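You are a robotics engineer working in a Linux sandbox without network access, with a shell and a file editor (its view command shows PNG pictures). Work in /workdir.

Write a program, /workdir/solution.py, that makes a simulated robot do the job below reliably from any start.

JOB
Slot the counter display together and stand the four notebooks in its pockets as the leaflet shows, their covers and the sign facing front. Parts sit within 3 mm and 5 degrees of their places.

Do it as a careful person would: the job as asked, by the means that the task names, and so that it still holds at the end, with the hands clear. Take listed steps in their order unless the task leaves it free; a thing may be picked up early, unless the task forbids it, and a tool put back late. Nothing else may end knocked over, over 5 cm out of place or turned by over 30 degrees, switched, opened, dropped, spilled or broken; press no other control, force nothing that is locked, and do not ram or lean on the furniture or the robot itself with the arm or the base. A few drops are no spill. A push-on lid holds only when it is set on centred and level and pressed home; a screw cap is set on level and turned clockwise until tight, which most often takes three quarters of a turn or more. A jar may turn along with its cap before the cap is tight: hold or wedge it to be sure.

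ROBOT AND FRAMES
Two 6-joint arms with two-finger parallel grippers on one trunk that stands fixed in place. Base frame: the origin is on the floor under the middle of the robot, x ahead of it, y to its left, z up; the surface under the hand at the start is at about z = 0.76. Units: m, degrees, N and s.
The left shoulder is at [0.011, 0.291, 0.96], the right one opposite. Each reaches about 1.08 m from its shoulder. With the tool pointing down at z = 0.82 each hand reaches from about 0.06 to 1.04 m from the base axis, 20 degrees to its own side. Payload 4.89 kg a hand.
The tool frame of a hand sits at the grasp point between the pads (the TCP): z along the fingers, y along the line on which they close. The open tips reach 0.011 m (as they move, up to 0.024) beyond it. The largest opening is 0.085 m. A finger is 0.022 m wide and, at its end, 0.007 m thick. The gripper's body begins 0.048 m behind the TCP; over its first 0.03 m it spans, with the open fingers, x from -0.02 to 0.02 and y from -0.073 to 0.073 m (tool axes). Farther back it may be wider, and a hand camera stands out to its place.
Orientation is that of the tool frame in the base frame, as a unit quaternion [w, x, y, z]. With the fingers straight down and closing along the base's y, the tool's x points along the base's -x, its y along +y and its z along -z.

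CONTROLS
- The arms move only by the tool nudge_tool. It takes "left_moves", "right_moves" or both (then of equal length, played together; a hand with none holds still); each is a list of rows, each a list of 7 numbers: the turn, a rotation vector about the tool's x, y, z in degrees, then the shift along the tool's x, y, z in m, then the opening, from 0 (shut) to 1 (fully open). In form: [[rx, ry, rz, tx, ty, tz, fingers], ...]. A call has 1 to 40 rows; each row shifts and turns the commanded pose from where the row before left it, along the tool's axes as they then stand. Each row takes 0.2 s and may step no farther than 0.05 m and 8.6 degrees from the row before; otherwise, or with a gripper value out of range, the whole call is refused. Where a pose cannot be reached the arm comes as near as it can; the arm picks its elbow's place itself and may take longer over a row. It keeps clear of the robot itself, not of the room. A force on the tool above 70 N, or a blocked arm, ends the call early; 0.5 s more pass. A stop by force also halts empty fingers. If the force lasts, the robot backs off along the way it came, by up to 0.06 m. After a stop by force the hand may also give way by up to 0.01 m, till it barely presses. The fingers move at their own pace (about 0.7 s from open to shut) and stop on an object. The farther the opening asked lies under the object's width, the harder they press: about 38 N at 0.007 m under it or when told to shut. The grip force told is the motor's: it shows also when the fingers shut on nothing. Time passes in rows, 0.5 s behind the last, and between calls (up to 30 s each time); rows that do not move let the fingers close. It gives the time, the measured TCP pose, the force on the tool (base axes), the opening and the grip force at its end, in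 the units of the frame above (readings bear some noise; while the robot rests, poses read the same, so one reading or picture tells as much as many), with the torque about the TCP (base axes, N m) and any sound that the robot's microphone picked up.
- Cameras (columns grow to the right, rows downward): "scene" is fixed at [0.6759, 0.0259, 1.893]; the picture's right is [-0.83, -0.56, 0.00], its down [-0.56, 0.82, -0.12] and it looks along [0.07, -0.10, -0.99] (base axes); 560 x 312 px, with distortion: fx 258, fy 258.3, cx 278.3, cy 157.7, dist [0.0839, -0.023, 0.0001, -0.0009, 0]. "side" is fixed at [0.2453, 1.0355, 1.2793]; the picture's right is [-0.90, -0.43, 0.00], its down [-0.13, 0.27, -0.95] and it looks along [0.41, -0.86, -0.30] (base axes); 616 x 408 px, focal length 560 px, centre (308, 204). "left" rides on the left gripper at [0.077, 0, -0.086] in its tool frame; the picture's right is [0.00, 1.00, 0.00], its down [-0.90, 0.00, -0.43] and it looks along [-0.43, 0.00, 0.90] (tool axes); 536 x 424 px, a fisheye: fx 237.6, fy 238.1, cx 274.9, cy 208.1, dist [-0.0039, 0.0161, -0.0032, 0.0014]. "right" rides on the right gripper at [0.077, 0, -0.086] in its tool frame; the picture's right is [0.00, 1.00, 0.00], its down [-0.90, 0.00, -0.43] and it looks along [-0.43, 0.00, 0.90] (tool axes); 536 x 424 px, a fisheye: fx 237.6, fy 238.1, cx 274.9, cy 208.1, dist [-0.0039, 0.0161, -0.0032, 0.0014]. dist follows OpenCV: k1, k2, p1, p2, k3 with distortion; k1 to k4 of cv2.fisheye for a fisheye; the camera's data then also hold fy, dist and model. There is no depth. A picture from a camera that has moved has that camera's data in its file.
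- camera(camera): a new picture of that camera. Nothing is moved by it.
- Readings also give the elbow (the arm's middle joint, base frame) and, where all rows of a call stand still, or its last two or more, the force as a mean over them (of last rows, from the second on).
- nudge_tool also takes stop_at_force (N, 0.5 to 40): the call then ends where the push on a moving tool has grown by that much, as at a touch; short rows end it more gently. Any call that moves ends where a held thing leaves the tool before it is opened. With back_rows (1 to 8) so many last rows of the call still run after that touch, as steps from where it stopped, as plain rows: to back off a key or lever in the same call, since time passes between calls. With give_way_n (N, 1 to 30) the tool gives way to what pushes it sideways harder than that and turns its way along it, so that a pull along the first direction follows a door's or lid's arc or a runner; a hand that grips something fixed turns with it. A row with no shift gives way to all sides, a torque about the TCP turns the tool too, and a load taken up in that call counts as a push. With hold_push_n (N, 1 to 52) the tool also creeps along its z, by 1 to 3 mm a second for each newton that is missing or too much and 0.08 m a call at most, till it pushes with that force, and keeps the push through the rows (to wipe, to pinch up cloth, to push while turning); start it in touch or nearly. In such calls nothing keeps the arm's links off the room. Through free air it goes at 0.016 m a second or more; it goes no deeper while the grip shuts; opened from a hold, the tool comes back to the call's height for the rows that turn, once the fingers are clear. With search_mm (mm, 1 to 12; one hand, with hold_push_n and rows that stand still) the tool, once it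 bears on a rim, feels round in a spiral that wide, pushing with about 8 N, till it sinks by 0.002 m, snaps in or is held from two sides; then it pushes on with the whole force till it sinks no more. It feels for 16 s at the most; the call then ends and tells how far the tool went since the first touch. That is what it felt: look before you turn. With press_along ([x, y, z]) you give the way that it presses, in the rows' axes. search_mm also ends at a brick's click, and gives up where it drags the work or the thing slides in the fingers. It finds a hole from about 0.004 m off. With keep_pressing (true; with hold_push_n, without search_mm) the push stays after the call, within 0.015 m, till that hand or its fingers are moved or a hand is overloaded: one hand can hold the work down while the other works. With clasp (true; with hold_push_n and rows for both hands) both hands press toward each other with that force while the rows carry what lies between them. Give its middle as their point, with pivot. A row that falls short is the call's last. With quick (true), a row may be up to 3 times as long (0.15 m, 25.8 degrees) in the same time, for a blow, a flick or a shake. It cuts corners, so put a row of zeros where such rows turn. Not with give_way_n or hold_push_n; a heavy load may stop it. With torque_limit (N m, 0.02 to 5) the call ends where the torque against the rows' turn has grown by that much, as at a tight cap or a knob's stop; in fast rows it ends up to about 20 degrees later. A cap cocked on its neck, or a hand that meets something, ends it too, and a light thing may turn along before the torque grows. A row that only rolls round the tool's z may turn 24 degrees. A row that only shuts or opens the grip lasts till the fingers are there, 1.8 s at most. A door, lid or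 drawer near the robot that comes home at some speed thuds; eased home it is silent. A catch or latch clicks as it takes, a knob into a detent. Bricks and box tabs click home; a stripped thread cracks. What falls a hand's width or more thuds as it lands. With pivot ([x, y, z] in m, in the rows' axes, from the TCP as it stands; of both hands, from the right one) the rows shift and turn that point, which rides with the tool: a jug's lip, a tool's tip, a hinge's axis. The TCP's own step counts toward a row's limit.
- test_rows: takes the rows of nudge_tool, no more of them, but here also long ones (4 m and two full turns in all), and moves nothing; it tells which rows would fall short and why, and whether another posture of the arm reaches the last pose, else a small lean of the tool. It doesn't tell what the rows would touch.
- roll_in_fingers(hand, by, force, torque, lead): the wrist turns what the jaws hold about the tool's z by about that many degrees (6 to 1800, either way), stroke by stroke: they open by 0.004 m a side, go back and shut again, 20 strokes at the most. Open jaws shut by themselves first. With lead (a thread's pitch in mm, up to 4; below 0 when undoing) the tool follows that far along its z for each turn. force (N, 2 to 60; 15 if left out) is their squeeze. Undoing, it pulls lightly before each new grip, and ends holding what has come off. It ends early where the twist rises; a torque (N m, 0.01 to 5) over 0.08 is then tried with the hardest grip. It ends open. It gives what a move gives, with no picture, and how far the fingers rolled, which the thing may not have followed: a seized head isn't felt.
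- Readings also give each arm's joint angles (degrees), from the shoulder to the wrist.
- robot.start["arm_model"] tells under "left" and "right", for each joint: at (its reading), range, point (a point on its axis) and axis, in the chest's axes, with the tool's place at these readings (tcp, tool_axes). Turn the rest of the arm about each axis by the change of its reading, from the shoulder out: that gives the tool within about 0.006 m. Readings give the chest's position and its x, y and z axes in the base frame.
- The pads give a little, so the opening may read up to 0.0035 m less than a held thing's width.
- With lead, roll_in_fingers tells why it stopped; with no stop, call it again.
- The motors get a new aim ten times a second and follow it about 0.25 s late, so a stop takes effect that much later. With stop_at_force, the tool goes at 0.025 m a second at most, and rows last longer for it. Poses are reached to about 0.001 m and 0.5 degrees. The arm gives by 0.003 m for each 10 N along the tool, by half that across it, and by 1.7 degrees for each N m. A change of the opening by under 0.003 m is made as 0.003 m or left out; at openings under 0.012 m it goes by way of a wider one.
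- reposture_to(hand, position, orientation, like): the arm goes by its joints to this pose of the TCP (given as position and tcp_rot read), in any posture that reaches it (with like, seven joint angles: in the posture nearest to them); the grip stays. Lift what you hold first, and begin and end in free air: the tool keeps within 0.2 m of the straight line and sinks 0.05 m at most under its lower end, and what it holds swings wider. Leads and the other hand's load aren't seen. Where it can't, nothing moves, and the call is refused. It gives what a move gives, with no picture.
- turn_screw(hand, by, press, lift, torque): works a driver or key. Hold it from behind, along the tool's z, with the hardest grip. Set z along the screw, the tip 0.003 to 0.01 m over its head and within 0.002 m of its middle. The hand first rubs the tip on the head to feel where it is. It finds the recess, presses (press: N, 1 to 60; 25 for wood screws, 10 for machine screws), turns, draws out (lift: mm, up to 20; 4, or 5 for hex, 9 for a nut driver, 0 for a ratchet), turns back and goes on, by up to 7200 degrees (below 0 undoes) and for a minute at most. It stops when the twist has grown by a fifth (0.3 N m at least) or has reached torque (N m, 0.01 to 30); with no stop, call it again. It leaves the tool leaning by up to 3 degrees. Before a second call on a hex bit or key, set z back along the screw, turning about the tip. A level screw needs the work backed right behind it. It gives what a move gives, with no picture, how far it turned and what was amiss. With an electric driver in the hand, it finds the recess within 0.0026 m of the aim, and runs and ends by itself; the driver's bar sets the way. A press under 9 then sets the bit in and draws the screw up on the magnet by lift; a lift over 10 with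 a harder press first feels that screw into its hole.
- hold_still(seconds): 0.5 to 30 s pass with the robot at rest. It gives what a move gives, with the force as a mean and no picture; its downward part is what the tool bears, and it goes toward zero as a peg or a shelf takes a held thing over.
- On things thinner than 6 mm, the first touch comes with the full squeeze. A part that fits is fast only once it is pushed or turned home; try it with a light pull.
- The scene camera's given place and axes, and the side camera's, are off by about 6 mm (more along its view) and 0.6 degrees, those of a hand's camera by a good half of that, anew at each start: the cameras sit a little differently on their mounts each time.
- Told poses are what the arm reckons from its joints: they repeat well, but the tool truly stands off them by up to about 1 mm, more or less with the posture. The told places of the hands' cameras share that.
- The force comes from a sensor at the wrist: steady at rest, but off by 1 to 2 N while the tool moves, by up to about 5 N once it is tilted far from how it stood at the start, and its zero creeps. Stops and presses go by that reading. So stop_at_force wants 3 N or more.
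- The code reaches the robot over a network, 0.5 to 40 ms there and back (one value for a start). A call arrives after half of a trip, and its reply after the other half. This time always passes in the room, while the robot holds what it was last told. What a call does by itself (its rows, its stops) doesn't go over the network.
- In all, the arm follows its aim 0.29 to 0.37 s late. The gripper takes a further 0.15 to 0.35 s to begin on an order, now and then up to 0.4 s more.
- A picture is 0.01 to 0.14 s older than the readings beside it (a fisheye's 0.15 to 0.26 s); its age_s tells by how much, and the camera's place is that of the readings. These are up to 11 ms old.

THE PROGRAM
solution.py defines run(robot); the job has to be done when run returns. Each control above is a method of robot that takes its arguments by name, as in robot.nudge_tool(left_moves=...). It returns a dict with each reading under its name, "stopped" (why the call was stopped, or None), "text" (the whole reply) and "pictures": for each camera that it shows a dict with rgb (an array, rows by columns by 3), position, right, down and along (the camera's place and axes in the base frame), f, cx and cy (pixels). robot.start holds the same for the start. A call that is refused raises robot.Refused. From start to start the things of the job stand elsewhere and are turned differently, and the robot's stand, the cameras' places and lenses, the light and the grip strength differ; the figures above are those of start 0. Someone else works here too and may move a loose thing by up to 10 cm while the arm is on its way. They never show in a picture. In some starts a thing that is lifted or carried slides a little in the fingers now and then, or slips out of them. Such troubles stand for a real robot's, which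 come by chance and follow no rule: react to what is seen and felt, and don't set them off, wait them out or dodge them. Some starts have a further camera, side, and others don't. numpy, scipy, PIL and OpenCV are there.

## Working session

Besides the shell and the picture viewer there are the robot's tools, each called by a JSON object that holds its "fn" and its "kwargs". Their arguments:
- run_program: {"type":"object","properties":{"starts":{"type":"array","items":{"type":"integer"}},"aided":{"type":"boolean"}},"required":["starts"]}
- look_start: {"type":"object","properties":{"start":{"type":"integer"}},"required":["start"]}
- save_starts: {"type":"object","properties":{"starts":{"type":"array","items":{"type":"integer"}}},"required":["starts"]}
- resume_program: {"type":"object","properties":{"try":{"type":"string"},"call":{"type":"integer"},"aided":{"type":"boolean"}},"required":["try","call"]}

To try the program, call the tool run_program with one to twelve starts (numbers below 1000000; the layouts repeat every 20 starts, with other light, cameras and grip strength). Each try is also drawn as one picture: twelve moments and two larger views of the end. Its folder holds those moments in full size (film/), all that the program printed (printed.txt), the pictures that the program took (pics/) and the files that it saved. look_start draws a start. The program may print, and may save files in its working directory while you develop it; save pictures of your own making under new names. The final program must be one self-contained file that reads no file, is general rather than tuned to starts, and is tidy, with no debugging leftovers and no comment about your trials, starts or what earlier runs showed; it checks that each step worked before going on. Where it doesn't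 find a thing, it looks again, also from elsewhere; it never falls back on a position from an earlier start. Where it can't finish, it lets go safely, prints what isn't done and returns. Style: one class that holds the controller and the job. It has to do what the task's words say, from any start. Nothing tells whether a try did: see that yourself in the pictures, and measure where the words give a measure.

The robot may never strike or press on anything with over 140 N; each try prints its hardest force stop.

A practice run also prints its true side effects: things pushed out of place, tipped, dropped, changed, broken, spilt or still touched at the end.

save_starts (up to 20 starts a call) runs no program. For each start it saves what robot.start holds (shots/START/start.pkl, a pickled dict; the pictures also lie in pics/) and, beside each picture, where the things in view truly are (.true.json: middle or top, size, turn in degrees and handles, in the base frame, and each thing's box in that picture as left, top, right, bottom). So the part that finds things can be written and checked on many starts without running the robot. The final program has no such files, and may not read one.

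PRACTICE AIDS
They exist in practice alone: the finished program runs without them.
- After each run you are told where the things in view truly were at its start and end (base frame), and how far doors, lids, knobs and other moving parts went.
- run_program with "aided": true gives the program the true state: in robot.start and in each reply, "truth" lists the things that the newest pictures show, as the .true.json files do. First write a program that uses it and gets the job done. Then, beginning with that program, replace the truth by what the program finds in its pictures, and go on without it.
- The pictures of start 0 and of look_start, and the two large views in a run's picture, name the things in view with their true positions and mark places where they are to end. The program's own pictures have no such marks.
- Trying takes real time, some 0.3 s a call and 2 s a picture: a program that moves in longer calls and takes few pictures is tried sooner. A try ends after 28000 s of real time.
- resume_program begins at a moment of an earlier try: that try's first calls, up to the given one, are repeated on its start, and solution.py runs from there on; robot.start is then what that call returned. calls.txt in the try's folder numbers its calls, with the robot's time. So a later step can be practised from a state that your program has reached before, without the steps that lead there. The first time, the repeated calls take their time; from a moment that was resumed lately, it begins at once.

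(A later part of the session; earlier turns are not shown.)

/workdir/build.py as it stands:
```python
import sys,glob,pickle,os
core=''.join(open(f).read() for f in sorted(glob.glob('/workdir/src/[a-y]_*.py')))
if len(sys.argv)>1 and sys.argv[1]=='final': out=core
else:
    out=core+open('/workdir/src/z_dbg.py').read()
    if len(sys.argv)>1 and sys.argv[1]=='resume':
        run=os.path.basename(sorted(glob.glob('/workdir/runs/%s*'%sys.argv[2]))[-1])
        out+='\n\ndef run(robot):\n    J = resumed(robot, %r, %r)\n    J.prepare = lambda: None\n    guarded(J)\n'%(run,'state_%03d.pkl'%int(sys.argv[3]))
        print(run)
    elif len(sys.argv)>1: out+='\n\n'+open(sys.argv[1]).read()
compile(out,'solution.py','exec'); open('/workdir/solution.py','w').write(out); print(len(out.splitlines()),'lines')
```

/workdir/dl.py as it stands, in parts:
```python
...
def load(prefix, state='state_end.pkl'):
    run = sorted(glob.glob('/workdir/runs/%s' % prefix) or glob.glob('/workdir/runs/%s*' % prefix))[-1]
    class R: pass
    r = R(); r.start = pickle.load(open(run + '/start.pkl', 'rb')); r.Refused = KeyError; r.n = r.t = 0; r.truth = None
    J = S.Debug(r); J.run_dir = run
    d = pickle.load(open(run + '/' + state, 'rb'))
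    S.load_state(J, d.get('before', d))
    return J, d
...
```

{"fn": "run_program", "kwargs": {"starts": [201,202,203,204,205,206,207,208], "aided": false}}

```text
start 201: the program ran to its end; ended at 1166 s after 451 calls; force stops 0; side effects: none; picture: runs/064_start201/film.png
truly, at the start (base frame, m): plywood cheek middle [0.716, -0.226, 0.816], turned -121.0 degrees; plywood cheek middle [0.695, -0.26, 0.816], turned -121.0 degrees; plywood cheek middle [0.674, -0.294, 0.816], turned -121.0 degrees; low cross panel middle [0.63, 0.297, 0.795], turned -91.0 degrees; medium cross panel middle [0.68, 0.296, 0.808], turned -91.0 degrees; tall cross panel middle [0.73, 0.295, 0.82], turned -91.0 degrees; display sign middle [0.777, 0.294, 0.881], turned -91.0 degrees; green display notebook middle [0.739, -0.404, 0.841], turned -107.0 degrees; purple display notebook middle [0.787, -0.419, 0.841], turned -107.0 degrees; red display notebook middle [0.834, -0.434, 0.841], turned -107.0 degrees; orange display notebook middle [0.882, -0.449, 0.841], turned -107.0 degrees; cheek holder middle [0.695, -0.26, 0.773], turned -121.0 degrees; panel holder middle [0.705, 0.295, 0.775], turned -91.0 degrees; notebook holder middle [0.811, -0.426, 0.781], turned -107.0 degrees
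truly, at the end (base frame, m): plywood cheek middle [0.75, 0.07, 0.812], turned -90.0 degrees; plywood cheek middle [0.751, -0.032, 0.812], turned -90.0 degrees; plywood cheek middle [0.751, -0.135, 0.812], turned -90.0 degrees; low cross panel middle [0.718, -0.032, 0.808], turned -90.0 degrees; medium cross panel middle [0.734, -0.032, 0.82], turned -90.0 degrees; tall cross panel middle [0.75, -0.032, 0.833], turned -90.0 degrees; display sign middle [0.782, -0.032, 0.893], turned -90.0 degrees; green display notebook middle [0.727, -0.083, 0.853], turned -90.0 degrees; purple display notebook middle [0.743, -0.083, 0.883], turned -90.0 degrees; red display notebook middle [0.725, 0.02, 0.853], turned -90.0 degrees; orange display notebook middle [0.742, 0.02, 0.883], turned -90.0 degrees; panel holder middle [0.705, 0.295, 0.775], turned -91.0 degrees; cheek holder middle [0.695, -0.261, 0.773], turned -121.0 degrees
the green notebook does not show in the fingers; trying again
The display is complete.

start 202: the program ran to its end; ended at 1682 s after 392 calls; force stops 0; side effects: none; picture: runs/064_start202/film.png
truly, at the start (base frame, m): plywood cheek middle [0.782, -0.276, 0.816], turned -127.0 degrees; plywood cheek middle [0.758, -0.308, 0.816], turned -127.0 degrees; plywood cheek middle [0.734, -0.34, 0.816], turned -127.0 degrees; low cross panel middle [0.717, 0.218, 0.795], turned -83.0 degrees; medium cross panel middle [0.767, 0.224, 0.808], turned -83.0 degrees; tall cross panel middle [0.816, 0.229, 0.82], turned -83.0 degrees; display sign middle [0.863, 0.235, 0.881], turned -83.0 degrees; green display notebook middle [0.662, -0.452, 0.841], turned -98.0 degrees; purple display notebook middle [0.712, -0.459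, 0.841], turned -98.0 degrees; red display notebook middle [0.761, -0.466, 0.841], turned -98.0 degrees; orange display notebook middle [0.811, -0.472, 0.841], turned -98.0 degrees; notebook holder middle [0.737, -0.462, 0.781], turned -98.0 degrees; cheek holder middle [0.758, -0.308, 0.773], turned -127.0 degrees; panel holder middle [0.792, 0.227, 0.775], turned -83.0 degrees
truly, at the end (base frame, m): plywood cheek middle [0.706, -0.213, 0.814], turned 74.0 degrees; plywood cheek middle [0.735, -0.114, 0.816], turned 74.0 degrees; plywood cheek middle [0.763, -0.017, 0.822], turned 75.0 degrees; low cross panel middle [0.765, -0.123, 0.811], turned 74.0 degrees; medium cross panel middle [0.781, -0.09, 0.931], turned 86.0 degrees; tall cross panel middle [0.554, 0.524, 0.82], turned -116.0 degrees; display sign middle [0.595, 0.505, 0.88], turned -116.0 degrees; green display notebook middle [0.662, -0.452, 0.841], turned -98.0 degrees; purple display notebook middle [0.712, -0.459, 0.841], turned -98.0 degrees; red display notebook middle [0.761, -0.466, 0.841], turned -98.0 degrees; orange display notebook middle [0.811, -0.472, 0.841], turned -98.0 degrees; panel holder middle [0.519, 0.51, 0.775], turned -116.0 degrees
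the medium panel does not sit right; trying again
the base is not to be found; trying again
the base is not to be found; trying again
the base is not to be found; trying again
the base is not to be found; trying again
Giving up: the base is not to be found.
Not in place: medium panel, tall panel, green notebook, red notebook, purple notebook, orange notebook, sign

start 203: the program ran to its end; ended at 1194 s after 407 calls; force stops 0; side effects: none; picture: runs/064_start203/film.png
truly, at the start (base frame, m): plywood cheek middle [0.754, -0.147, 0.816], turned -91.0 degrees; plywood cheek middle [0.753, -0.187, 0.816], turned -91.0 degrees; plywood cheek middle [0.753, -0.227, 0.816], turned -91.0 degrees; low cross panel middle [0.574, 0.33, 0.795], turned -95.0 degrees; medium cross panel middle [0.624, 0.326, 0.808], turned -95.0 degrees; tall cross panel middle [0.674, 0.321, 0.82], turned -95.0 degrees; display sign middle [0.721, 0.316, 0.881], turned -95.0 degrees; green display notebook middle [0.773, -0.376, 0.841], turned -74.0 degrees; purple display notebook middle [0.821, -0.362, 0.841], turned -74.0 degrees; red display notebook middle [0.869, -0.348, 0.841], turned -74.0 degrees; orange display notebook middle [0.917, -0.334, 0.841], turned -74.0 degrees; cheek holder middle [0.753, -0.187, 0.773], turned -91.0 degrees; notebook holder middle [0.845, -0.355, 0.781], turned -74.0 degrees; panel holder middle [0.649, 0.323, 0.775], turned -95.0 degrees; display base middle [0.75, 0.02, 0.785], turned -90.0 degrees
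truly, at the end (base frame, m): plywood cheek middle [0.614, 0.161, 0.782], turned 125.0 degrees; plywood cheek middle [0.741, 0.098, 0.812], turned -41.0 degrees; plywood cheek middle [0.819, 0.031, 0.812], turned -41.0 degrees; low cross panel middle [0.72, 0.074, 0.81], turned 139.0 degrees; medium cross panel middle [0.731, 0.086, 0.822], turned -41.0 degrees; tall cross panel middle [0.743, 0.097, 0.868], turned -41.0 degrees; display sign middle [0.57, 0.342, 0.88], turned -96.0 degrees; green display notebook middle [0.773, -0.376, 0.841], turned -74.0 degrees; purple display notebook middle [0.821, -0.362, 0.841], turned -74.0 degrees; red display notebook middle [0.869, -0.348, 0.841], turned -74.0 degrees; orange display notebook middle [0.917, -0.334, 0.841], turned -74.0 degrees; panel holder middle [0.644, 0.333, 0.775], turned -96.0 degrees
the low panel does not sit right; trying again
the sign does not show in the fingers; trying again
the sign does not show in the fingers; trying again
the tall panel left the fingers; trying again
the right hand cannot press on the tall panel; trying again
the right hand cannot press on the tall panel; trying again
the right hand cannot press on the tall panel; trying again
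the right hand cannot press on the tall panel; trying again
Giving up: the right hand cannot press on the tall panel.
Not in place: tall panel, green notebook, red notebook, purple notebook, orange notebook, sign

start 204: the program ran to its end; ended at 1209 s after 463 calls; force stops 0; side effects: none; picture: runs/064_start204/film.png
truly, at the start (base frame, m): plywood cheek middle [0.695, -0.102, 0.816], turned -101.0 degrees; plywood cheek middle [0.688, -0.141, 0.816], turned -101.0 degrees; plywood cheek middle [0.68, -0.181, 0.816], turned -101.0 degrees; low cross panel middle [0.624, 0.401, 0.795], turned -108.0 degrees; medium cross panel middle [0.672, 0.385, 0.808], turned -108.0 degrees; tall cross panel middle [0.719, 0.37, 0.82], turned -108.0 degrees; display sign middle [0.764, 0.356, 0.881], turned -108.0 degrees; green display notebook middle [0.815, -0.297, 0.841], turned -114.0 degrees; purple display notebook middle [0.861, -0.317, 0.841], turned -114.0 degrees; red display notebook middle [0.906, -0.338, 0.841], turned -114.0 degrees; orange display notebook middle [0.952, -0.359, 0.841], turned -114.0 degrees; cheek holder middle [0.688, -0.141, 0.773], turned -101.0 degrees; panel holder middle [0.696, 0.378, 0.775], turned -108.0 degrees; display base middle [0.8, 0.07, 0.785], turned -90.0 degrees
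truly, at the end (base frame, m): plywood cheek middle [0.799, 0.172, 0.812], turned -90.0 degrees; plywood cheek middle [0.8, 0.069, 0.812], turned -90.0 degrees; plywood cheek middle [0.8, -0.034, 0.812], turned -90.0 degrees; low cross panel middle [0.768, 0.069, 0.808], turned -90.0 degrees; medium cross panel middle [0.784, 0.069, 0.82], turned -90.0 degrees; tall cross panel middle [0.8, 0.069, 0.833], turned -90.0 degrees; display sign middle [0.83, 0.069, 0.893], turned -90.0 degrees; green display notebook middle [0.777, 0.017, 0.853], turned -90.0 degrees; purple display notebook middle [0.792, 0.017, 0.883], turned -90.0 degrees; red display notebook middle [0.776, 0.12, 0.853], turned -90.0 degrees; orange display notebook middle [0.792, 0.121, 0.883], turned -89.0 degrees; panel holder middle [0.696, 0.378, 0.775], turned -108.0 degrees
The display is complete.

start 205: the program ran to its end; ended at 1311 s after 461 calls; force stops 0; side effects: none; picture: runs/064_start205/film.png
truly, at the start (base frame, m): plywood cheek middle [0.662, -0.181, 0.816], turned -82.0 degrees; plywood cheek middle [0.668, -0.22, 0.816], turned -82.0 degrees; plywood cheek middle [0.673, -0.26, 0.816], turned -82.0 degrees; low cross panel middle [0.729, 0.254, 0.795], turned -55.0 degrees; medium cross panel middle [0.77, 0.282, 0.808], turned -55.0 degrees; tall cross panel middle [0.812, 0.311, 0.82], turned -55.0 degrees; display sign middle [0.85, 0.337, 0.881], turned -55.0 degrees; green display notebook middle [0.837, -0.427, 0.841], turned -72.0 degrees; purple display notebook middle [0.885, -0.412, 0.841], turned -72.0 degrees; red display notebook middle [0.932, -0.397, 0.841], turned -72.0 degrees; orange display notebook middle [0.98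, -0.381, 0.841], turned -72.0 degrees; cheek holder middle [0.668, -0.22, 0.773], turned -82.0 degrees; panel holder middle [0.791, 0.296, 0.775], turned -55.0 degrees; display base middle [0.8, -0.03, 0.785], turned -90.0 degrees
truly, at the end (base frame, m): plywood cheek middle [0.8, 0.071, 0.812], turned -90.0 degrees; plywood cheek middle [0.8, -0.032, 0.812], turned -90.0 degrees; plywood cheek middle [0.8, -0.135, 0.812], turned -90.0 degrees; low cross panel middle [0.768, -0.031, 0.808], turned -90.0 degrees; medium cross panel middle [0.784, -0.032, 0.82], turned -90.0 degrees; tall cross panel middle [0.8, -0.032, 0.833], turned -90.0 degrees; display sign middle [0.83, -0.032, 0.892], turned -90.0 degrees; green display notebook middle [0.776, -0.084, 0.853], turned -90.0 degrees; purple display notebook middle [0.792, -0.084, 0.883], turned -90.0 degrees; red display notebook middle [0.776, 0.019, 0.853], turned -90.0 degrees; orange display notebook middle [0.792, 0.019, 0.883], turned -90.0 degrees; cheek holder middle [0.668, -0.22, 0.773], turned -82.0 degrees
the green notebook left the fingers; trying again
The display is complete.

start 206: the program ran to its end; ended at 1135 s after 439 calls; force stops 0; side effects: none; picture: runs/064_start206/film.png
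truly, at the start (base frame, m): plywood cheek middle [0.643, -0.174, 0.816], turned -92.0 degrees; plywood cheek middle [0.642, -0.214, 0.816], turned -92.0 degrees; plywood cheek middle [0.641, -0.254, 0.816], turned -92.0 degrees; low cross panel middle [0.665, 0.323, 0.795], turned -85.0 degrees; medium cross panel middle [0.715, 0.327, 0.808], turned -85.0 degrees; tall cross panel middle [0.764, 0.332, 0.82], turned -85.0 degrees; display sign middle [0.811, 0.336, 0.881], turned -85.0 degrees; green display notebook middle [0.718, -0.391, 0.841], turned -88.0 degrees; purple display notebook middle [0.768, -0.389, 0.841], turned -88.0 degrees; red display notebook middle [0.818, -0.388, 0.841], turned -88.0 degrees; orange display notebook middle [0.868, -0.386, 0.841], turned -88.0 degrees; notebook holder middle [0.793, -0.388, 0.781], turned -88.0 degrees; cheek holder middle [0.642, -0.214, 0.773], turned -92.0 degrees; display base middle [0.75, 0.02, 0.785], turned -90.0 degrees; panel holder middle [0.739, 0.329, 0.775], turned -85.0 degrees
truly, at the end (base frame, m): plywood cheek middle [0.75, 0.12, 0.812], turned -90.0 degrees; plywood cheek middle [0.75, 0.017, 0.812], turned -90.0 degrees; plywood cheek middle [0.749, -0.086, 0.812], turned -90.0 degrees; low cross panel middle [0.717, 0.018, 0.808], turned -90.0 degrees; medium cross panel middle [0.734, 0.018, 0.82], turned -90.0 degrees; tall cross panel middle [0.75, 0.018, 0.833], turned -90.0 degrees; display sign middle [0.78, 0.017, 0.893], turned -90.0 degrees; green display notebook middle [0.724, -0.034, 0.853], turned -90.0 degrees; purple display notebook middle [0.74, -0.034, 0.883], turned -90.0 degrees; red display notebook middle [0.725, 0.069, 0.853], turned -90.0 degrees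; orange display notebook middle [0.741, 0.068, 0.883], turned -90.0 degrees; cheek holder middle [0.642, -0.213, 0.773], turned -92.0 degrees
The display is complete.

start 207: the program ran to its end; ended at 1175 s after 453 calls; force stops 0; side effects: none; picture: runs/064_start207/film.png
truly, at the start (base frame, m): plywood cheek middle [0.721, -0.057, 0.816], turned -75.0 degrees; plywood cheek middle [0.732, -0.095, 0.816], turned -75.0 degrees; plywood cheek middle [0.743, -0.134, 0.816], turned -75.0 degrees; low cross panel middle [0.531, 0.427, 0.795], turned -88.0 degrees; medium cross panel middle [0.581, 0.429, 0.808], turned -88.0 degrees; tall cross panel middle [0.631, 0.431, 0.82], turned -88.0 degrees; display sign middle [0.678, 0.432, 0.881], turned -88.0 degrees; green display notebook middle [0.591, -0.236, 0.841], turned -100.0 degrees; purple display notebook middle [0.64, -0.245, 0.841], turned -100.0 degrees; red display notebook middle [0.69, -0.253, 0.841], turned -100.0 degrees; orange display notebook middle [0.739, -0.261, 0.841], turned -100.0 degrees; notebook holder middle [0.665, -0.249, 0.781], turned -100.0 degrees; cheek holder middle [0.732, -0.095, 0.773], turned -75.0 degrees; panel holder middle [0.606, 0.43, 0.775], turned -88.0 degrees; display base middle [0.7, 0.12, 0.785], turned -90.0 degrees
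truly, at the end (base frame, m): plywood cheek middle [0.699, 0.22, 0.812], turned -90.0 degrees; plywood cheek middle [0.7, 0.117, 0.812], turned -90.0 degrees; plywood cheek middle [0.7, 0.014, 0.812], turned -90.0 degrees; low cross panel middle [0.668, 0.117, 0.808], turned -90.0 degrees; medium cross panel middle [0.684, 0.117, 0.821], turned -90.0 degrees; tall cross panel middle [0.7, 0.117, 0.833], turned -90.0 degrees; display sign middle [0.73, 0.117, 0.893], turned -90.0 degrees; green display notebook middle [0.676, 0.065, 0.853], turned -90.0 degrees; purple display notebook middle [0.692, 0.065, 0.883], turned -90.0 degrees; red display notebook middle [0.676, 0.168, 0.853], turned -90.0 degrees; orange display notebook middle [0.691, 0.168, 0.883], turned -90.0 degrees; panel holder middle [0.606, 0.43, 0.775], turned -88.0 degrees; notebook holder middle [0.665, -0.249, 0.781], turned -99.0 degrees
The display is complete.

start 208: the program ran to its end; ended at 1210 s after 463 calls; force stops 0; side effects: none; picture: runs/064_start208/film.png
truly, at the start (base frame, m): plywood cheek middle [0.854, -0.053, 0.816], turned -92.0 degrees; plywood cheek middle [0.852, -0.093, 0.816], turned -92.0 degrees; plywood cheek middle [0.851, -0.133, 0.816], turned -92.0 degrees; low cross panel middle [0.682, 0.385, 0.795], turned -64.0 degrees; medium cross panel middle [0.727, 0.407, 0.808], turned -64.0 degrees; tall cross panel middle [0.772, 0.429, 0.82], turned -64.0 degrees; display sign middle [0.815, 0.449, 0.881], turned -64.0 degrees; green display notebook middle [0.696, -0.254, 0.841], turned -104.0 degrees; purple display notebook middle [0.745, -0.266, 0.841], turned -104.0 degrees; red display notebook middle [0.793, -0.278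, 0.841], turned -104.0 degrees; orange display notebook middle [0.842, -0.291, 0.841], turned -104.0 degrees; notebook holder middle [0.769, -0.272, 0.781], turned -104.0 degrees
truly, at the end (base frame, m): plywood cheek middle [0.85, 0.22, 0.812], turned -90.0 degrees; plywood cheek middle [0.85, 0.118, 0.812], turned -90.0 degrees; plywood cheek middle [0.85, 0.015, 0.812], turned -90.0 degrees; low cross panel middle [0.818, 0.118, 0.808], turned -90.0 degrees; medium cross panel middle [0.834, 0.118, 0.82], turned -90.0 degrees; tall cross panel middle [0.85, 0.118, 0.833], turned -90.0 degrees; display sign middle [0.88, 0.118, 0.893], turned -90.0 degrees; green display notebook middle [0.825, 0.067, 0.853], turned -90.0 degrees; purple display notebook middle [0.842, 0.067, 0.883], turned -90.0 degrees; red display notebook middle [0.825, 0.17, 0.853], turned -90.0 degrees; orange display notebook middle [0.843, 0.17, 0.883], turned -90.0 degrees
The display is complete.
```

View /workdir/runs/064_start202/film.png

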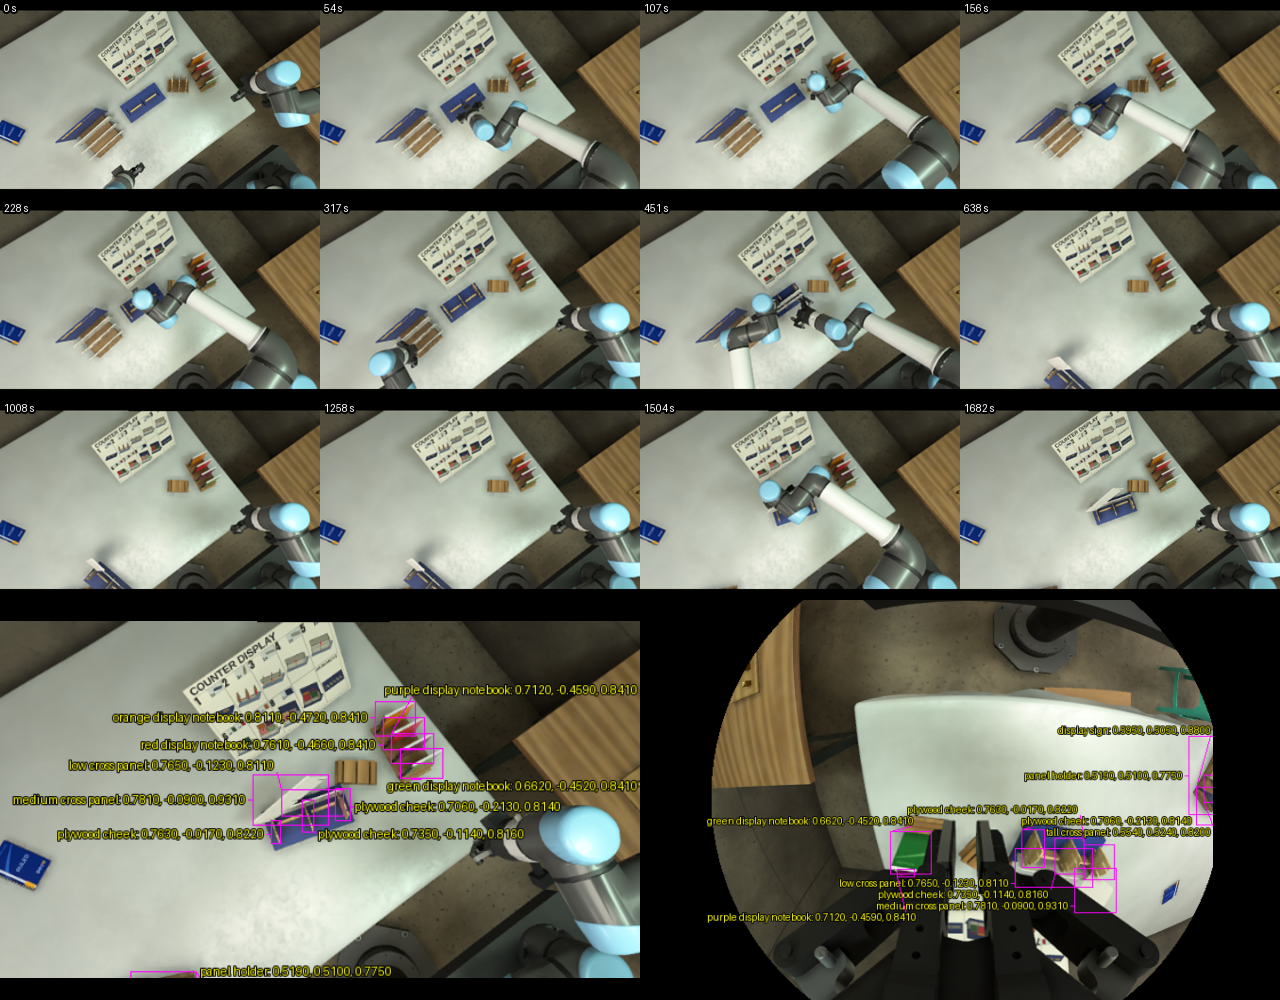

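View /workdir/runs/064_start203/film.png

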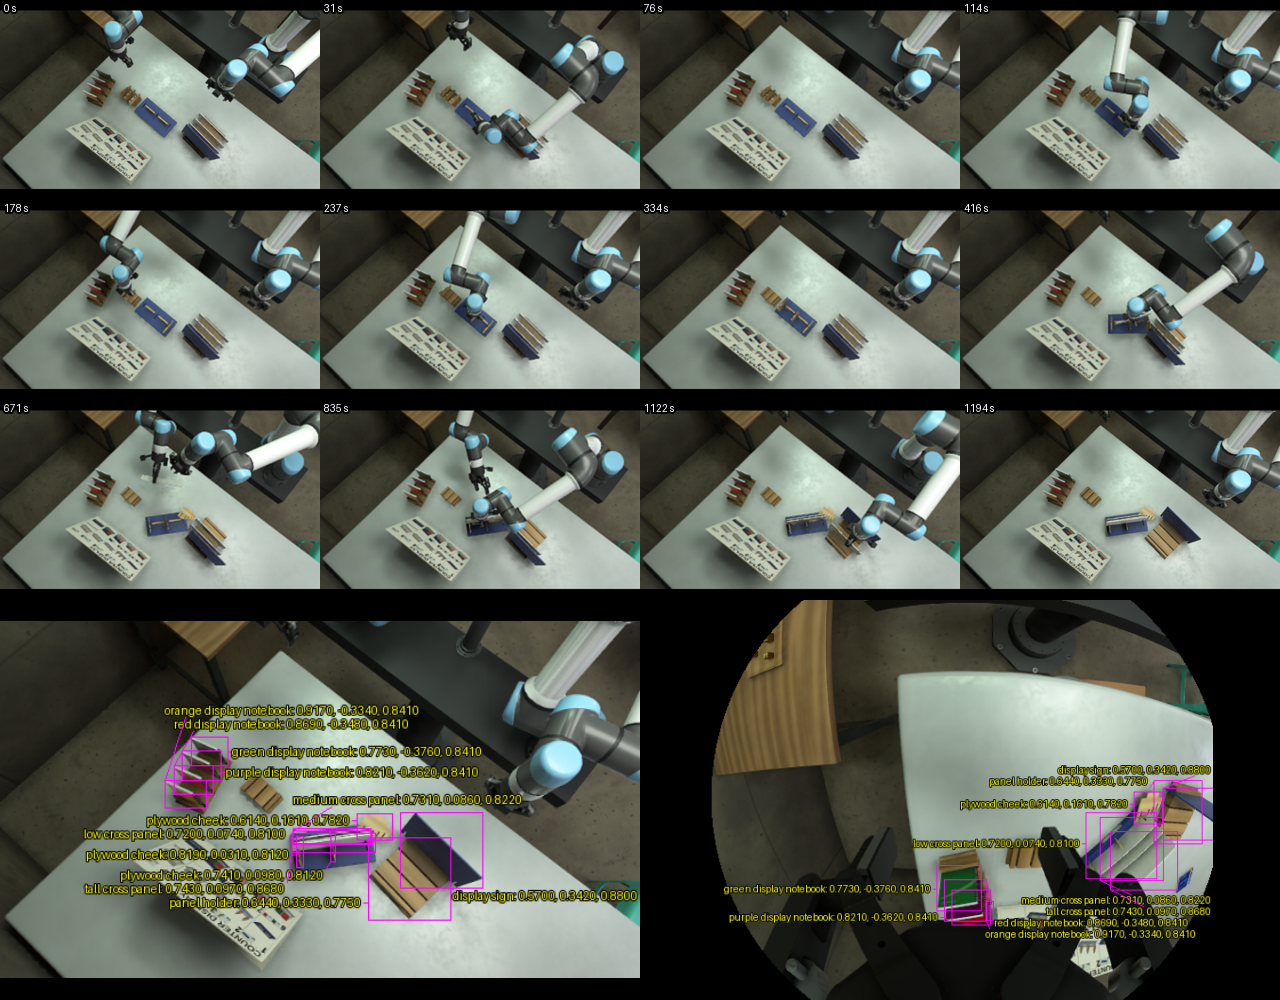

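```bash
cd /workdir && ls runs/064_start202 runs/064_start202/pics | head -120; sed -n 1,400p runs/064_start202/calls.txt | cut -c1-150 | sed -n 120,260p
```

```text
runs/064_start202:
calls.txt
film
film.png
pics
printed.txt
solution.py

runs/064_start202/pics:
000_left.json
000_left.png
000_right.json
000_right.png
000_scene.json
000_scene.png
000_side.json
000_side.png
006_left.json
006_left.png
007_right.json
007_right.png
010_left.json
010_left.png
012_left.json
012_left.png
015_left.json
015_left.png
017_left.json
017_left.png
020_left.json
020_left.png
022_left.json
022_left.png
026_right.json
026_right.png
029_right.json
029_right.png
031_right.json
031_right.png
034_right.json
034_right.png
036_right.json
036_right.png
040_right.json
040_right.png
046_right.json
046_right.png
051_right.json
051_right.png
061_right.json
061_right.png
062_left.json
062_left.png
065_right.json
065_right.png
066_left.json
066_left.png
084_right.json
084_right.png
087_right.json
087_right.png
096_right.json
096_right.png
097_left.json
097_left.png
099_right.json
099_right.png
100_left.json
100_left.png
116_right.json
116_right.png
119_right.json
119_right.png
130_right.json
130_right.png
131_left.json
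131_left.png
134_right.json
134_right.png
135_left.json
135_left.png
153_left.json
153_left.png
157_left.json
157_left.png
165_left.json
165_left.png
166_right.json
166_right.png
168_left.json
168_left.png
169_right.json
169_right.png
191_left.json
191_left.png
194_left.json
194_left.png
203_left.json
203_left.png
204_right.json
204_right.png
206_left.json
206_left.png
207_right.json
207_right.png
236_right.json
236_right.png
238_right.json
238_right.png
243_left.json
243_left.png
246_left.json
246_left.png
250_right.json
250_right.png
252_right.json
252_right.png
256_left.json
256_left.png
258_left.json
120 302.9 s nudge_tool
121 304.8 s nudge_tool
122 309.7 s nudge_tool
123 314.8 s nudge_tool
124 314.8 s camera
125 317.1 s nudge_tool
126 323.1 s nudge_tool
127 323.1 s camera
128 324.6 s nudge_tool
129 327.3 s nudge_tool
130 329.2 s nudge_tool
131 333.6 s nudge_tool
132 339.6 s nudge_tool
133 345.8 s nudge_tool
134 345.8 s camera
135 345.9 s camera
136 349.4 s nudge_tool
137 349.4 s camera
138 349.5 s camera
139 352.5 s nudge_tool
140 354.6 s nudge_tool
141 360.1 s nudge_tool
142 362.7 s nudge_tool
143 364.8 s nudge_tool
144 368.1 s nudge_tool
145 373.2 s nudge_tool
146 374.9 s nudge_tool
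147 379.0 s nudge_tool
148 381.4 s nudge_tool
149 386.1 s nudge_tool
150 388.5 s nudge_tool
151 391.6 s nudge_tool
152 393.5 s nudge_tool
153 395.4 s nudge_tool
154 402.4 s nudge_tool
155 406.5 s nudge_tool
156 408.6 s nudge_tool
157 408.6 s camera
158 410.9 s nudge_tool
159 417.0 s nudge_tool
160 417.0 s camera
161 418.4 s nudge_tool
162 420.9 s nudge_tool
163 422.8 s nudge_tool
164 427.2 s nudge_tool
165 434.4 s nudge_tool
166 436.5 s nudge_tool
167 441.7 s nudge_tool
168 441.7 s camera
169 441.8 s camera
170 445.2 s nudge_tool
171 445.2 s camera
172 445.3 s camera
173 448.9 s nudge_tool
174 451.3 s nudge_tool
175 456.8 s nudge_tool
176 460.5 s nudge_tool
177 463.0 s nudge_tool
178 466.1 s nudge_tool
179 470.8 s nudge_tool
180 472.8 s nudge_tool
181 474.9 s nudge_tool
182 476.6 s nudge_tool
183 481.7 s nudge_tool
184 483.8 s nudge_tool
185 485.9 s nudge_tool
186 488.2 s nudge_tool
187 492.9 s nudge_tool
188 494.0 s nudge_tool
189 495.8 s nudge_tool
190 497.5 s nudge_tool
191 501.8 s nudge_tool
192 506.0 s nudge_tool
193 527.6 s nudge_tool
194 529.7 s nudge_tool
195 531.8 s nudge_tool
196 538.3 s nudge_tool
197 538.3 s camera
198 544.3 s nudge_tool
199 544.3 s camera
200 560.8 s nudge_tool
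201 583.6 s nudge_tool
202 585.7 s nudge_tool
203 585.7 s camera
204 593.4 s nudge_tool
205 593.4 s camera
206 638.4 s nudge_tool
207 663.4 s nudge_tool
208 663.4 s camera
209 668.8 s nudge_tool
210 668.8 s camera
211 692.9 s nudge_tool
212 718.9 s nudge_tool
213 718.9 s camera
214 725.9 s nudge_tool
215 725.9 s camera
216 773.3 s nudge_tool
217 775.3 s nudge_tool
218 777.4 s nudge_tool
219 791.7 s nudge_tool
220 791.7 s camera
221 799.9 s nudge_tool
222 799.9 s camera
223 818.9 s nudge_tool
224 841.2 s nudge_tool
225 843.3 s nudge_tool
226 843.3 s camera
227 851.8 s nudge_tool
228 851.8 s camera
229 892.9 s nudge_tool
230 894.9 s nudge_tool
231 901.5 s nudge_tool
232 901.6 s camera
233 910.3 s nudge_tool
234 912.3 s nudge_tool
235 912.4 s camera
236 924.0 s nudge_tool
237 948.0 s nudge_tool
238 950.1 s nudge_tool
239 950.1 s camera
240 960.8 s nudge_tool
241 962.9 s nudge_tool
242 962.9 s camera
243 1008.3 s nudge_tool
244 1010.4 s nudge_tool
245 1026.5 s nudge_tool
246 1028.6 s nudge_tool
247 1030.7 s nudge_tool
248 1030.7 s camera
249 1037.1 s nudge_tool
250 1037.1 s camera
251 1049.0 s nudge_tool
252 1051.0 s nudge_tool
253 1053.1 s nudge_tool
254 1072.0 s nudge_tool
255 1072.0 s camera
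256 1079.5 s nudge_tool
257 1079.6 s camera
258 1122.6 s nudge_tool
259 1124.6 s nudge_tool
260 1126.7 s nudge_tool
```

```bash
cd /workdir && ls runs/064_start202/pics/*.png | sed 's/.*\///' | tr '\n' ' ' | cut -c1-1500; echo; ls runs/064_start203/pics/*.png | sed 's/.*\///' | tr '\n' ' '| cut -c1-1200; echo; ls runs/064_start202/film runs/064_start203/film; sed -n 95,175p runs/064_start203/calls.txt | tr '\n' ';'; cat runs/064_start202/pics/236_right.json | head -c 700
```

```text
000_left.png 000_right.png 000_scene.png 000_side.png 006_left.png 007_right.png 010_left.png 012_left.png 015_left.png 017_left.png 020_left.png 022_left.png 026_right.png 029_right.png 031_right.png 034_right.png 036_right.png 040_right.png 046_right.png 051_right.png 061_right.png 062_left.png 065_right.png 066_left.png 084_right.png 087_right.png 096_right.png 097_left.png 099_right.png 100_left.png 116_right.png 119_right.png 130_right.png 131_left.png 134_right.png 135_left.png 153_left.png 157_left.png 165_left.png 166_right.png 168_left.png 169_right.png 191_left.png 194_left.png 203_left.png 204_right.png 206_left.png 207_right.png 236_right.png 238_right.png 243_left.png 246_left.png 250_right.png 252_right.png 256_left.png 258_left.png 264_right.png 266_right.png 271_left.png 273_left.png 278_right.png 281_right.png 286_left.png 289_left.png 296_right.png 298_right.png 304_left.png 306_left.png 312_right.png 314_right.png 318_left.png 320_left.png 325_right.png 327_right.png 332_left.png 334_left.png 339_right.png 341_right.png 344_left.png 346_left.png 350_left.png 360_right.png 361_left.png 364_left.png 365_right.png 377_right.png 378_left.png 380_left.png 382_left.png 384_left.png 387_right.png 388_left.png 390_left.png 392_left.png 394_left.png 398_right.png 399_left.png 401_left.png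 403_left.png 405_left.png 409_right.png 410_left.png 412_left.png 414_left.png 416_left.png 419_right.png 420_left.png 422_left.png 425_left.png 427_left.png 431_right.png 432_left

000_left.png 000_right.png 000_scene.png 000_side.png 006_left.png 007_right.png 011_left.png 014_left.png 016_left.png 019_left.png 021_left.png 024_left.png 028_right.png 031_right.png 033_right.png 036_right.png 038_right.png 041_right.png 047_right.png 051_right.png 061_right.png 062_left.png 064_right.png 065_left.png 085_right.png 089_right.png 099_right.png 100_left.png 102_right.png 103_left.png 105_right.png 106_left.png 108_right.png 109_left.png 128_right.png 132_right.png 141_right.png 142_left.png 144_right.png 145_left.png 147_right.png 148_left.png 169_left.png 172_left.png 183_left.png 184_right.png 186_left.png 187_right.png 189_left.png 190_right.png 217_right.png 219_right.png 223_left.png 225_left.png 230_right.png 233_right.png 238_left.png 241_left.png 249_right.png 261_left.png 262_right.png 266_left.png 267_right.png 276_left.png 277_right.png 280_left.png 281_right.png 306_left.png 310_left.png 318_left.png 319_right.png 322_left.png 323_right.png 325_left.png 326_right.png 328_left.png 329_right.png 354_left.png 358_left.png 367_left.png 368_right.png 372_left.png 373_right.png 376_left.png 377_right.png 379_left.png 380_right.png 382_left.png 383_right.pn

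runs/064_start202/film:
00_0s.png
01_54s.png
02_107s.png
03_156s.png
04_228s.png
05_317s.png
06_451s.png
07_638s.png
08_1008s.png
09_1258s.png
10_1504s.png
11_1682s.png

runs/064_start203/film:
00_0s.png
01_31s.png
02_76s.png
03_114s.png
04_178s.png
05_237s.png
06_334s.png
07_416s.png
08_671s.png
09_835s.png
10_1122s.png
11_1194s.png
95 240.3 s nudge_tool;96 242.7 s nudge_tool;97 244.9 s nudge_tool;98 247.9 s nudge_tool;99 249.7 s nudge_tool;100 251.5 s nudge_tool;101 255.1 s nudge_tool;102 257.1 s nudge_tool;103 257.1 s camera;104 259.3 s nudge_tool;105 264.6 s nudge_tool;106 264.6 s camera;107 266.0 s nudge_tool;108 269.0 s nudge_tool;109 270.6 s nudge_tool;110 274.8 s nudge_tool;111 279.6 s nudge_tool;112 286.9 s nudge_tool;113 288.9 s nudge_tool;114 288.9 s camera;115 289.0 s camera;116 292.2 s nudge_tool;117 292.2 s camera;118 292.3 s camera;119 293.9 s nudge_tool;120 293.9 s camera;121 294.0 s camera;122 297.4 s nudge_tool;123 299.2 s nudge_tool;124 301.3 s nudge_tool;125 304.9 s nudge_tool;126 311.3 s nudge_tool;127 313.3 s nudge_tool;128 315.3 s nudge_tool;129 317.0 s nudge_tool;130 319.2 s nudge_tool;131 321.6 s nudge_tool;132 324.6 s nudge_tool;133 326.4 s nudge_tool;134 328.2 s nudge_tool;135 333.6 s nudge_tool;136 335.6 s nudge_tool;137 340.4 s nudge_tool;138 342.5 s nudge_tool;139 342.5 s camera;140 344.9 s nudge_tool;141 350.7 s nudge_tool;142 350.7 s camera;143 352.2 s nudge_tool;144 354.8 s nudge_tool;145 356.4 s nudge_tool;146 360.8 s nudge_tool;147 368.4 s nudge_tool;148 370.4 s nudge_tool;149 372.4 s nudge_tool;150 378.3 s nudge_tool;151 378.3 s camera;152 378.4 s camera;153 381.7 s nudge_tool;154 381.7 s camera;155 381.8 s camera;156 383.4 s nudge_tool;157 383.4 s camera;158 383.5 s camera;159 386.4 s nudge_tool;160 388.4 s nudge_tool;161 393.9 s nudge_tool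;162 396.5 s nudge_tool;163 398.5 s nudge_tool;164 401.7 s nudge_tool;165 406.4 s nudge_tool;166 408.0 s nudge_tool;167 411.8 s nudge_tool;168 413.9 s nudge_tool;169 415.9 s nudge_tool;170 418.1 s nudge_tool;171 422.8 s nudge_tool;172 423.8 s nudge_tool;173 425.8 s nudge_tool;174 427.4 s nudge_tool;175 431.6 s nudge_tool;{"position": [0.6825, -0.08, 1.134], "right": [-0.0015, 1.0, 0.0025], "down": [0.9034, 0.0002, 0.4287], "along": [0.4287, 0.0029, -0.9034], "f": 237.6, "cx": 274.9, "cy": 208.1, "fy": 238.1, "dist": [-0.0039, 0.0161, -0.0032, 0.0014], "model": "fisheye", "age_s": 0.253}
```

```bash
cd /workdir && python3 - <<'E'
from PIL import Image, ImageDraw
import json
def sheet(run,names,out,cols=3):
    ims=[]
    for n in names:
        im=Image.open(f'runs/{run}/pics/{n}.png').convert('RGB'); d=ImageDraw.Draw(im)
        j=json.load(open(f'runs/{run}/pics/{n}.json')); d.text((5,5),n+' '+str(j['position']),fill='yellow'); ims.append(im)
    w,h=ims[0].size; S=Image.new('RGB',(w*cols,h*((len(ims)+cols-1)//cols)))
    for i,im in enumerate(ims): S.paste(im,(w*(i%cols),h*(i//cols)))
    S.save(out)
sheet('064_start202',['206_left','207_right','236_right','238_right','243_left','246_left'],'v/a.png')
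sheet('064_start203',['148_left','169_left','172_left','183_left','184_right','189_left','190_right','217_right','219_right'],'v/b.png')
E
```

```text
(no output)
```

View /workdir/v/a.png

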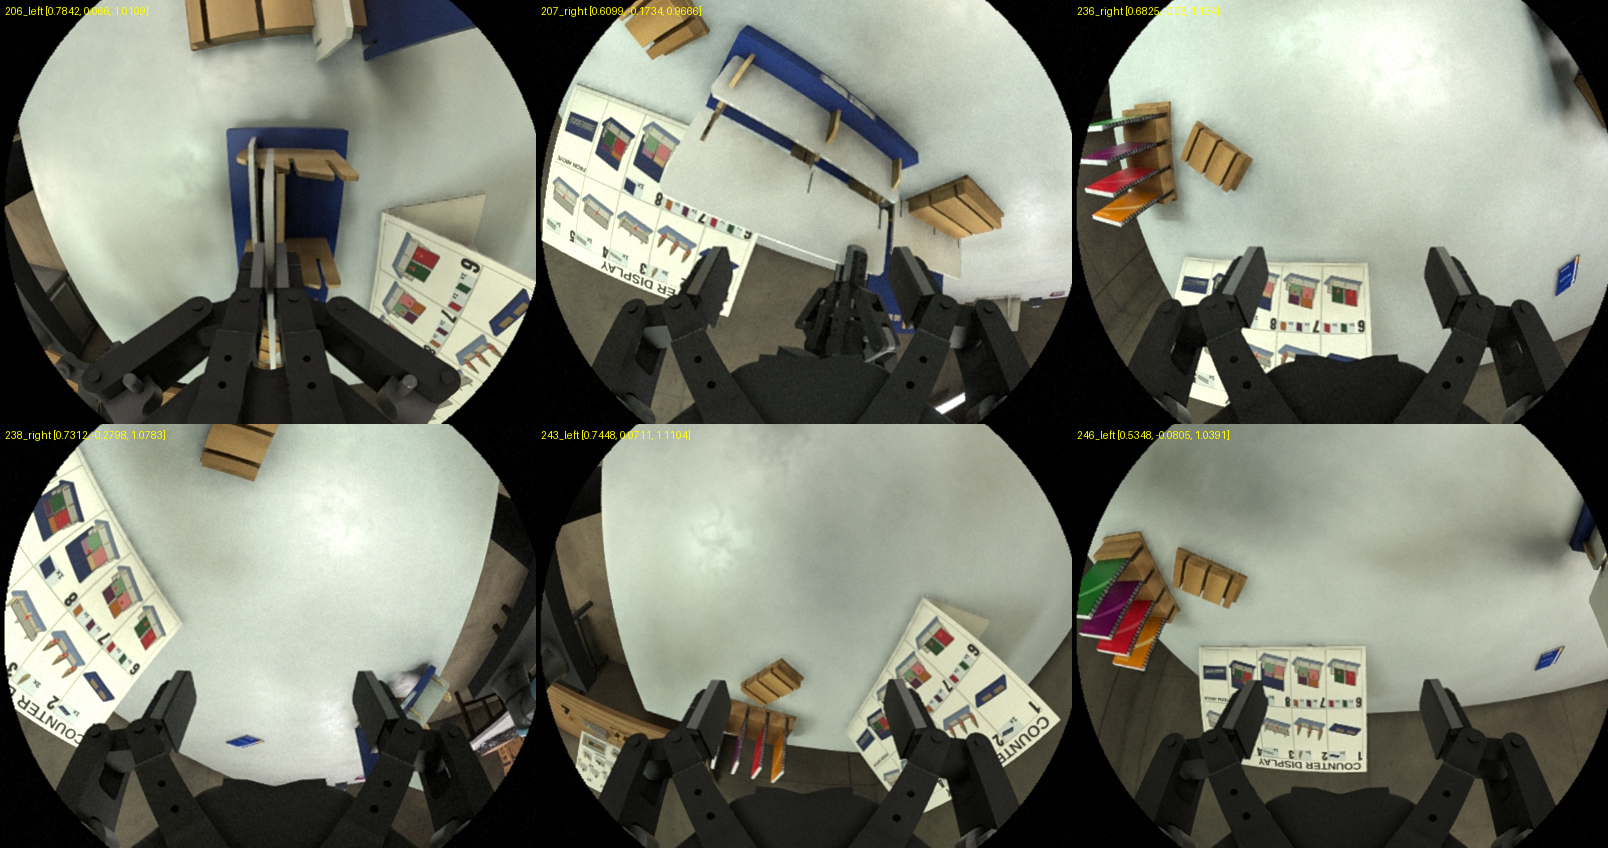

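View /workdir/v/b.png

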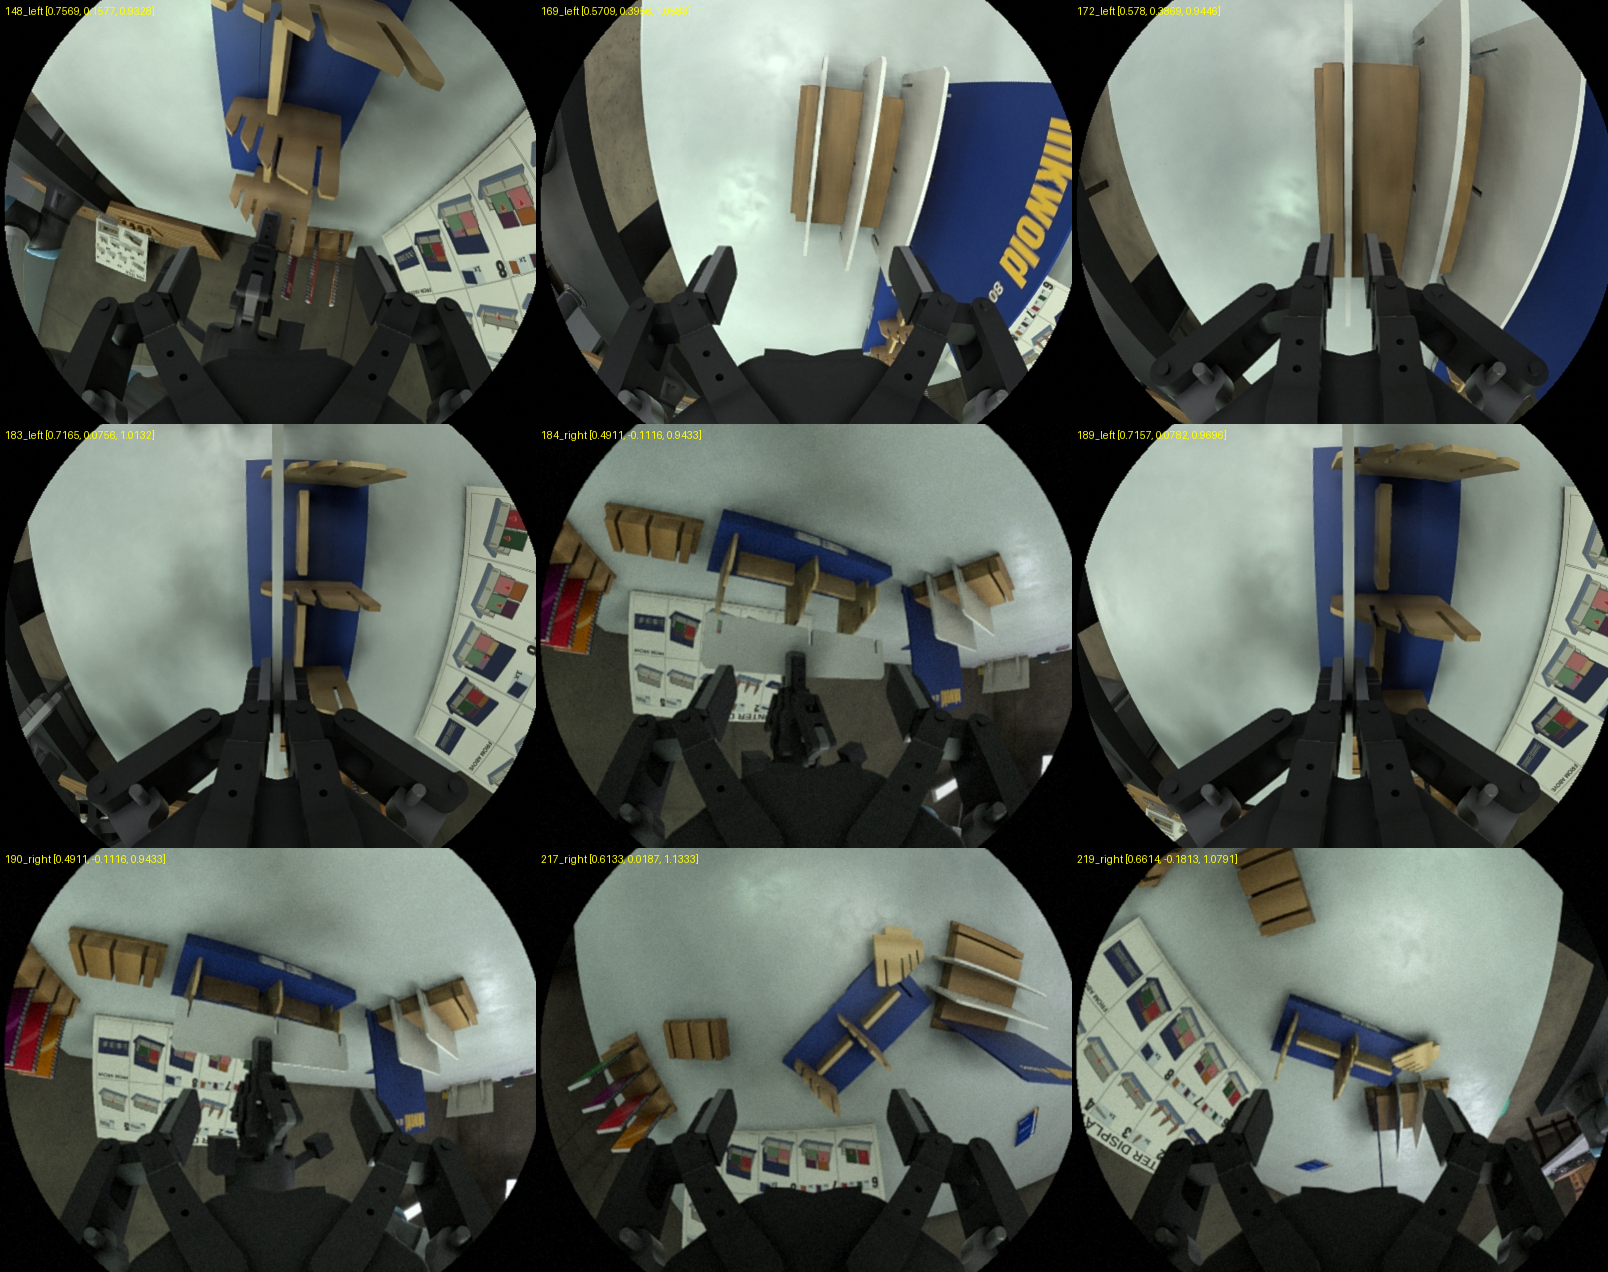

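```bash
cd /workdir && cat > x60.py <<'E'
def run(robot):
    print(robot.start['text'][:1500])
    for t in robot.start.get('truth') or []:
        print(t['name'], t['centre'], t.get('tilt'), t['foot_top_z'])
    for c in ('left', 'right', 'scene'):
        r = robot.camera(camera=c)
        for t in r.get('truth') or []:
            if 'panel' in t['name'] or 'cheek' in t['name']:
                print(c, t['name'], t['centre'], t.get('tilt'), t['foot_top_z'])
E
python3 build.py x60.py
```

```text
2762 lines
```

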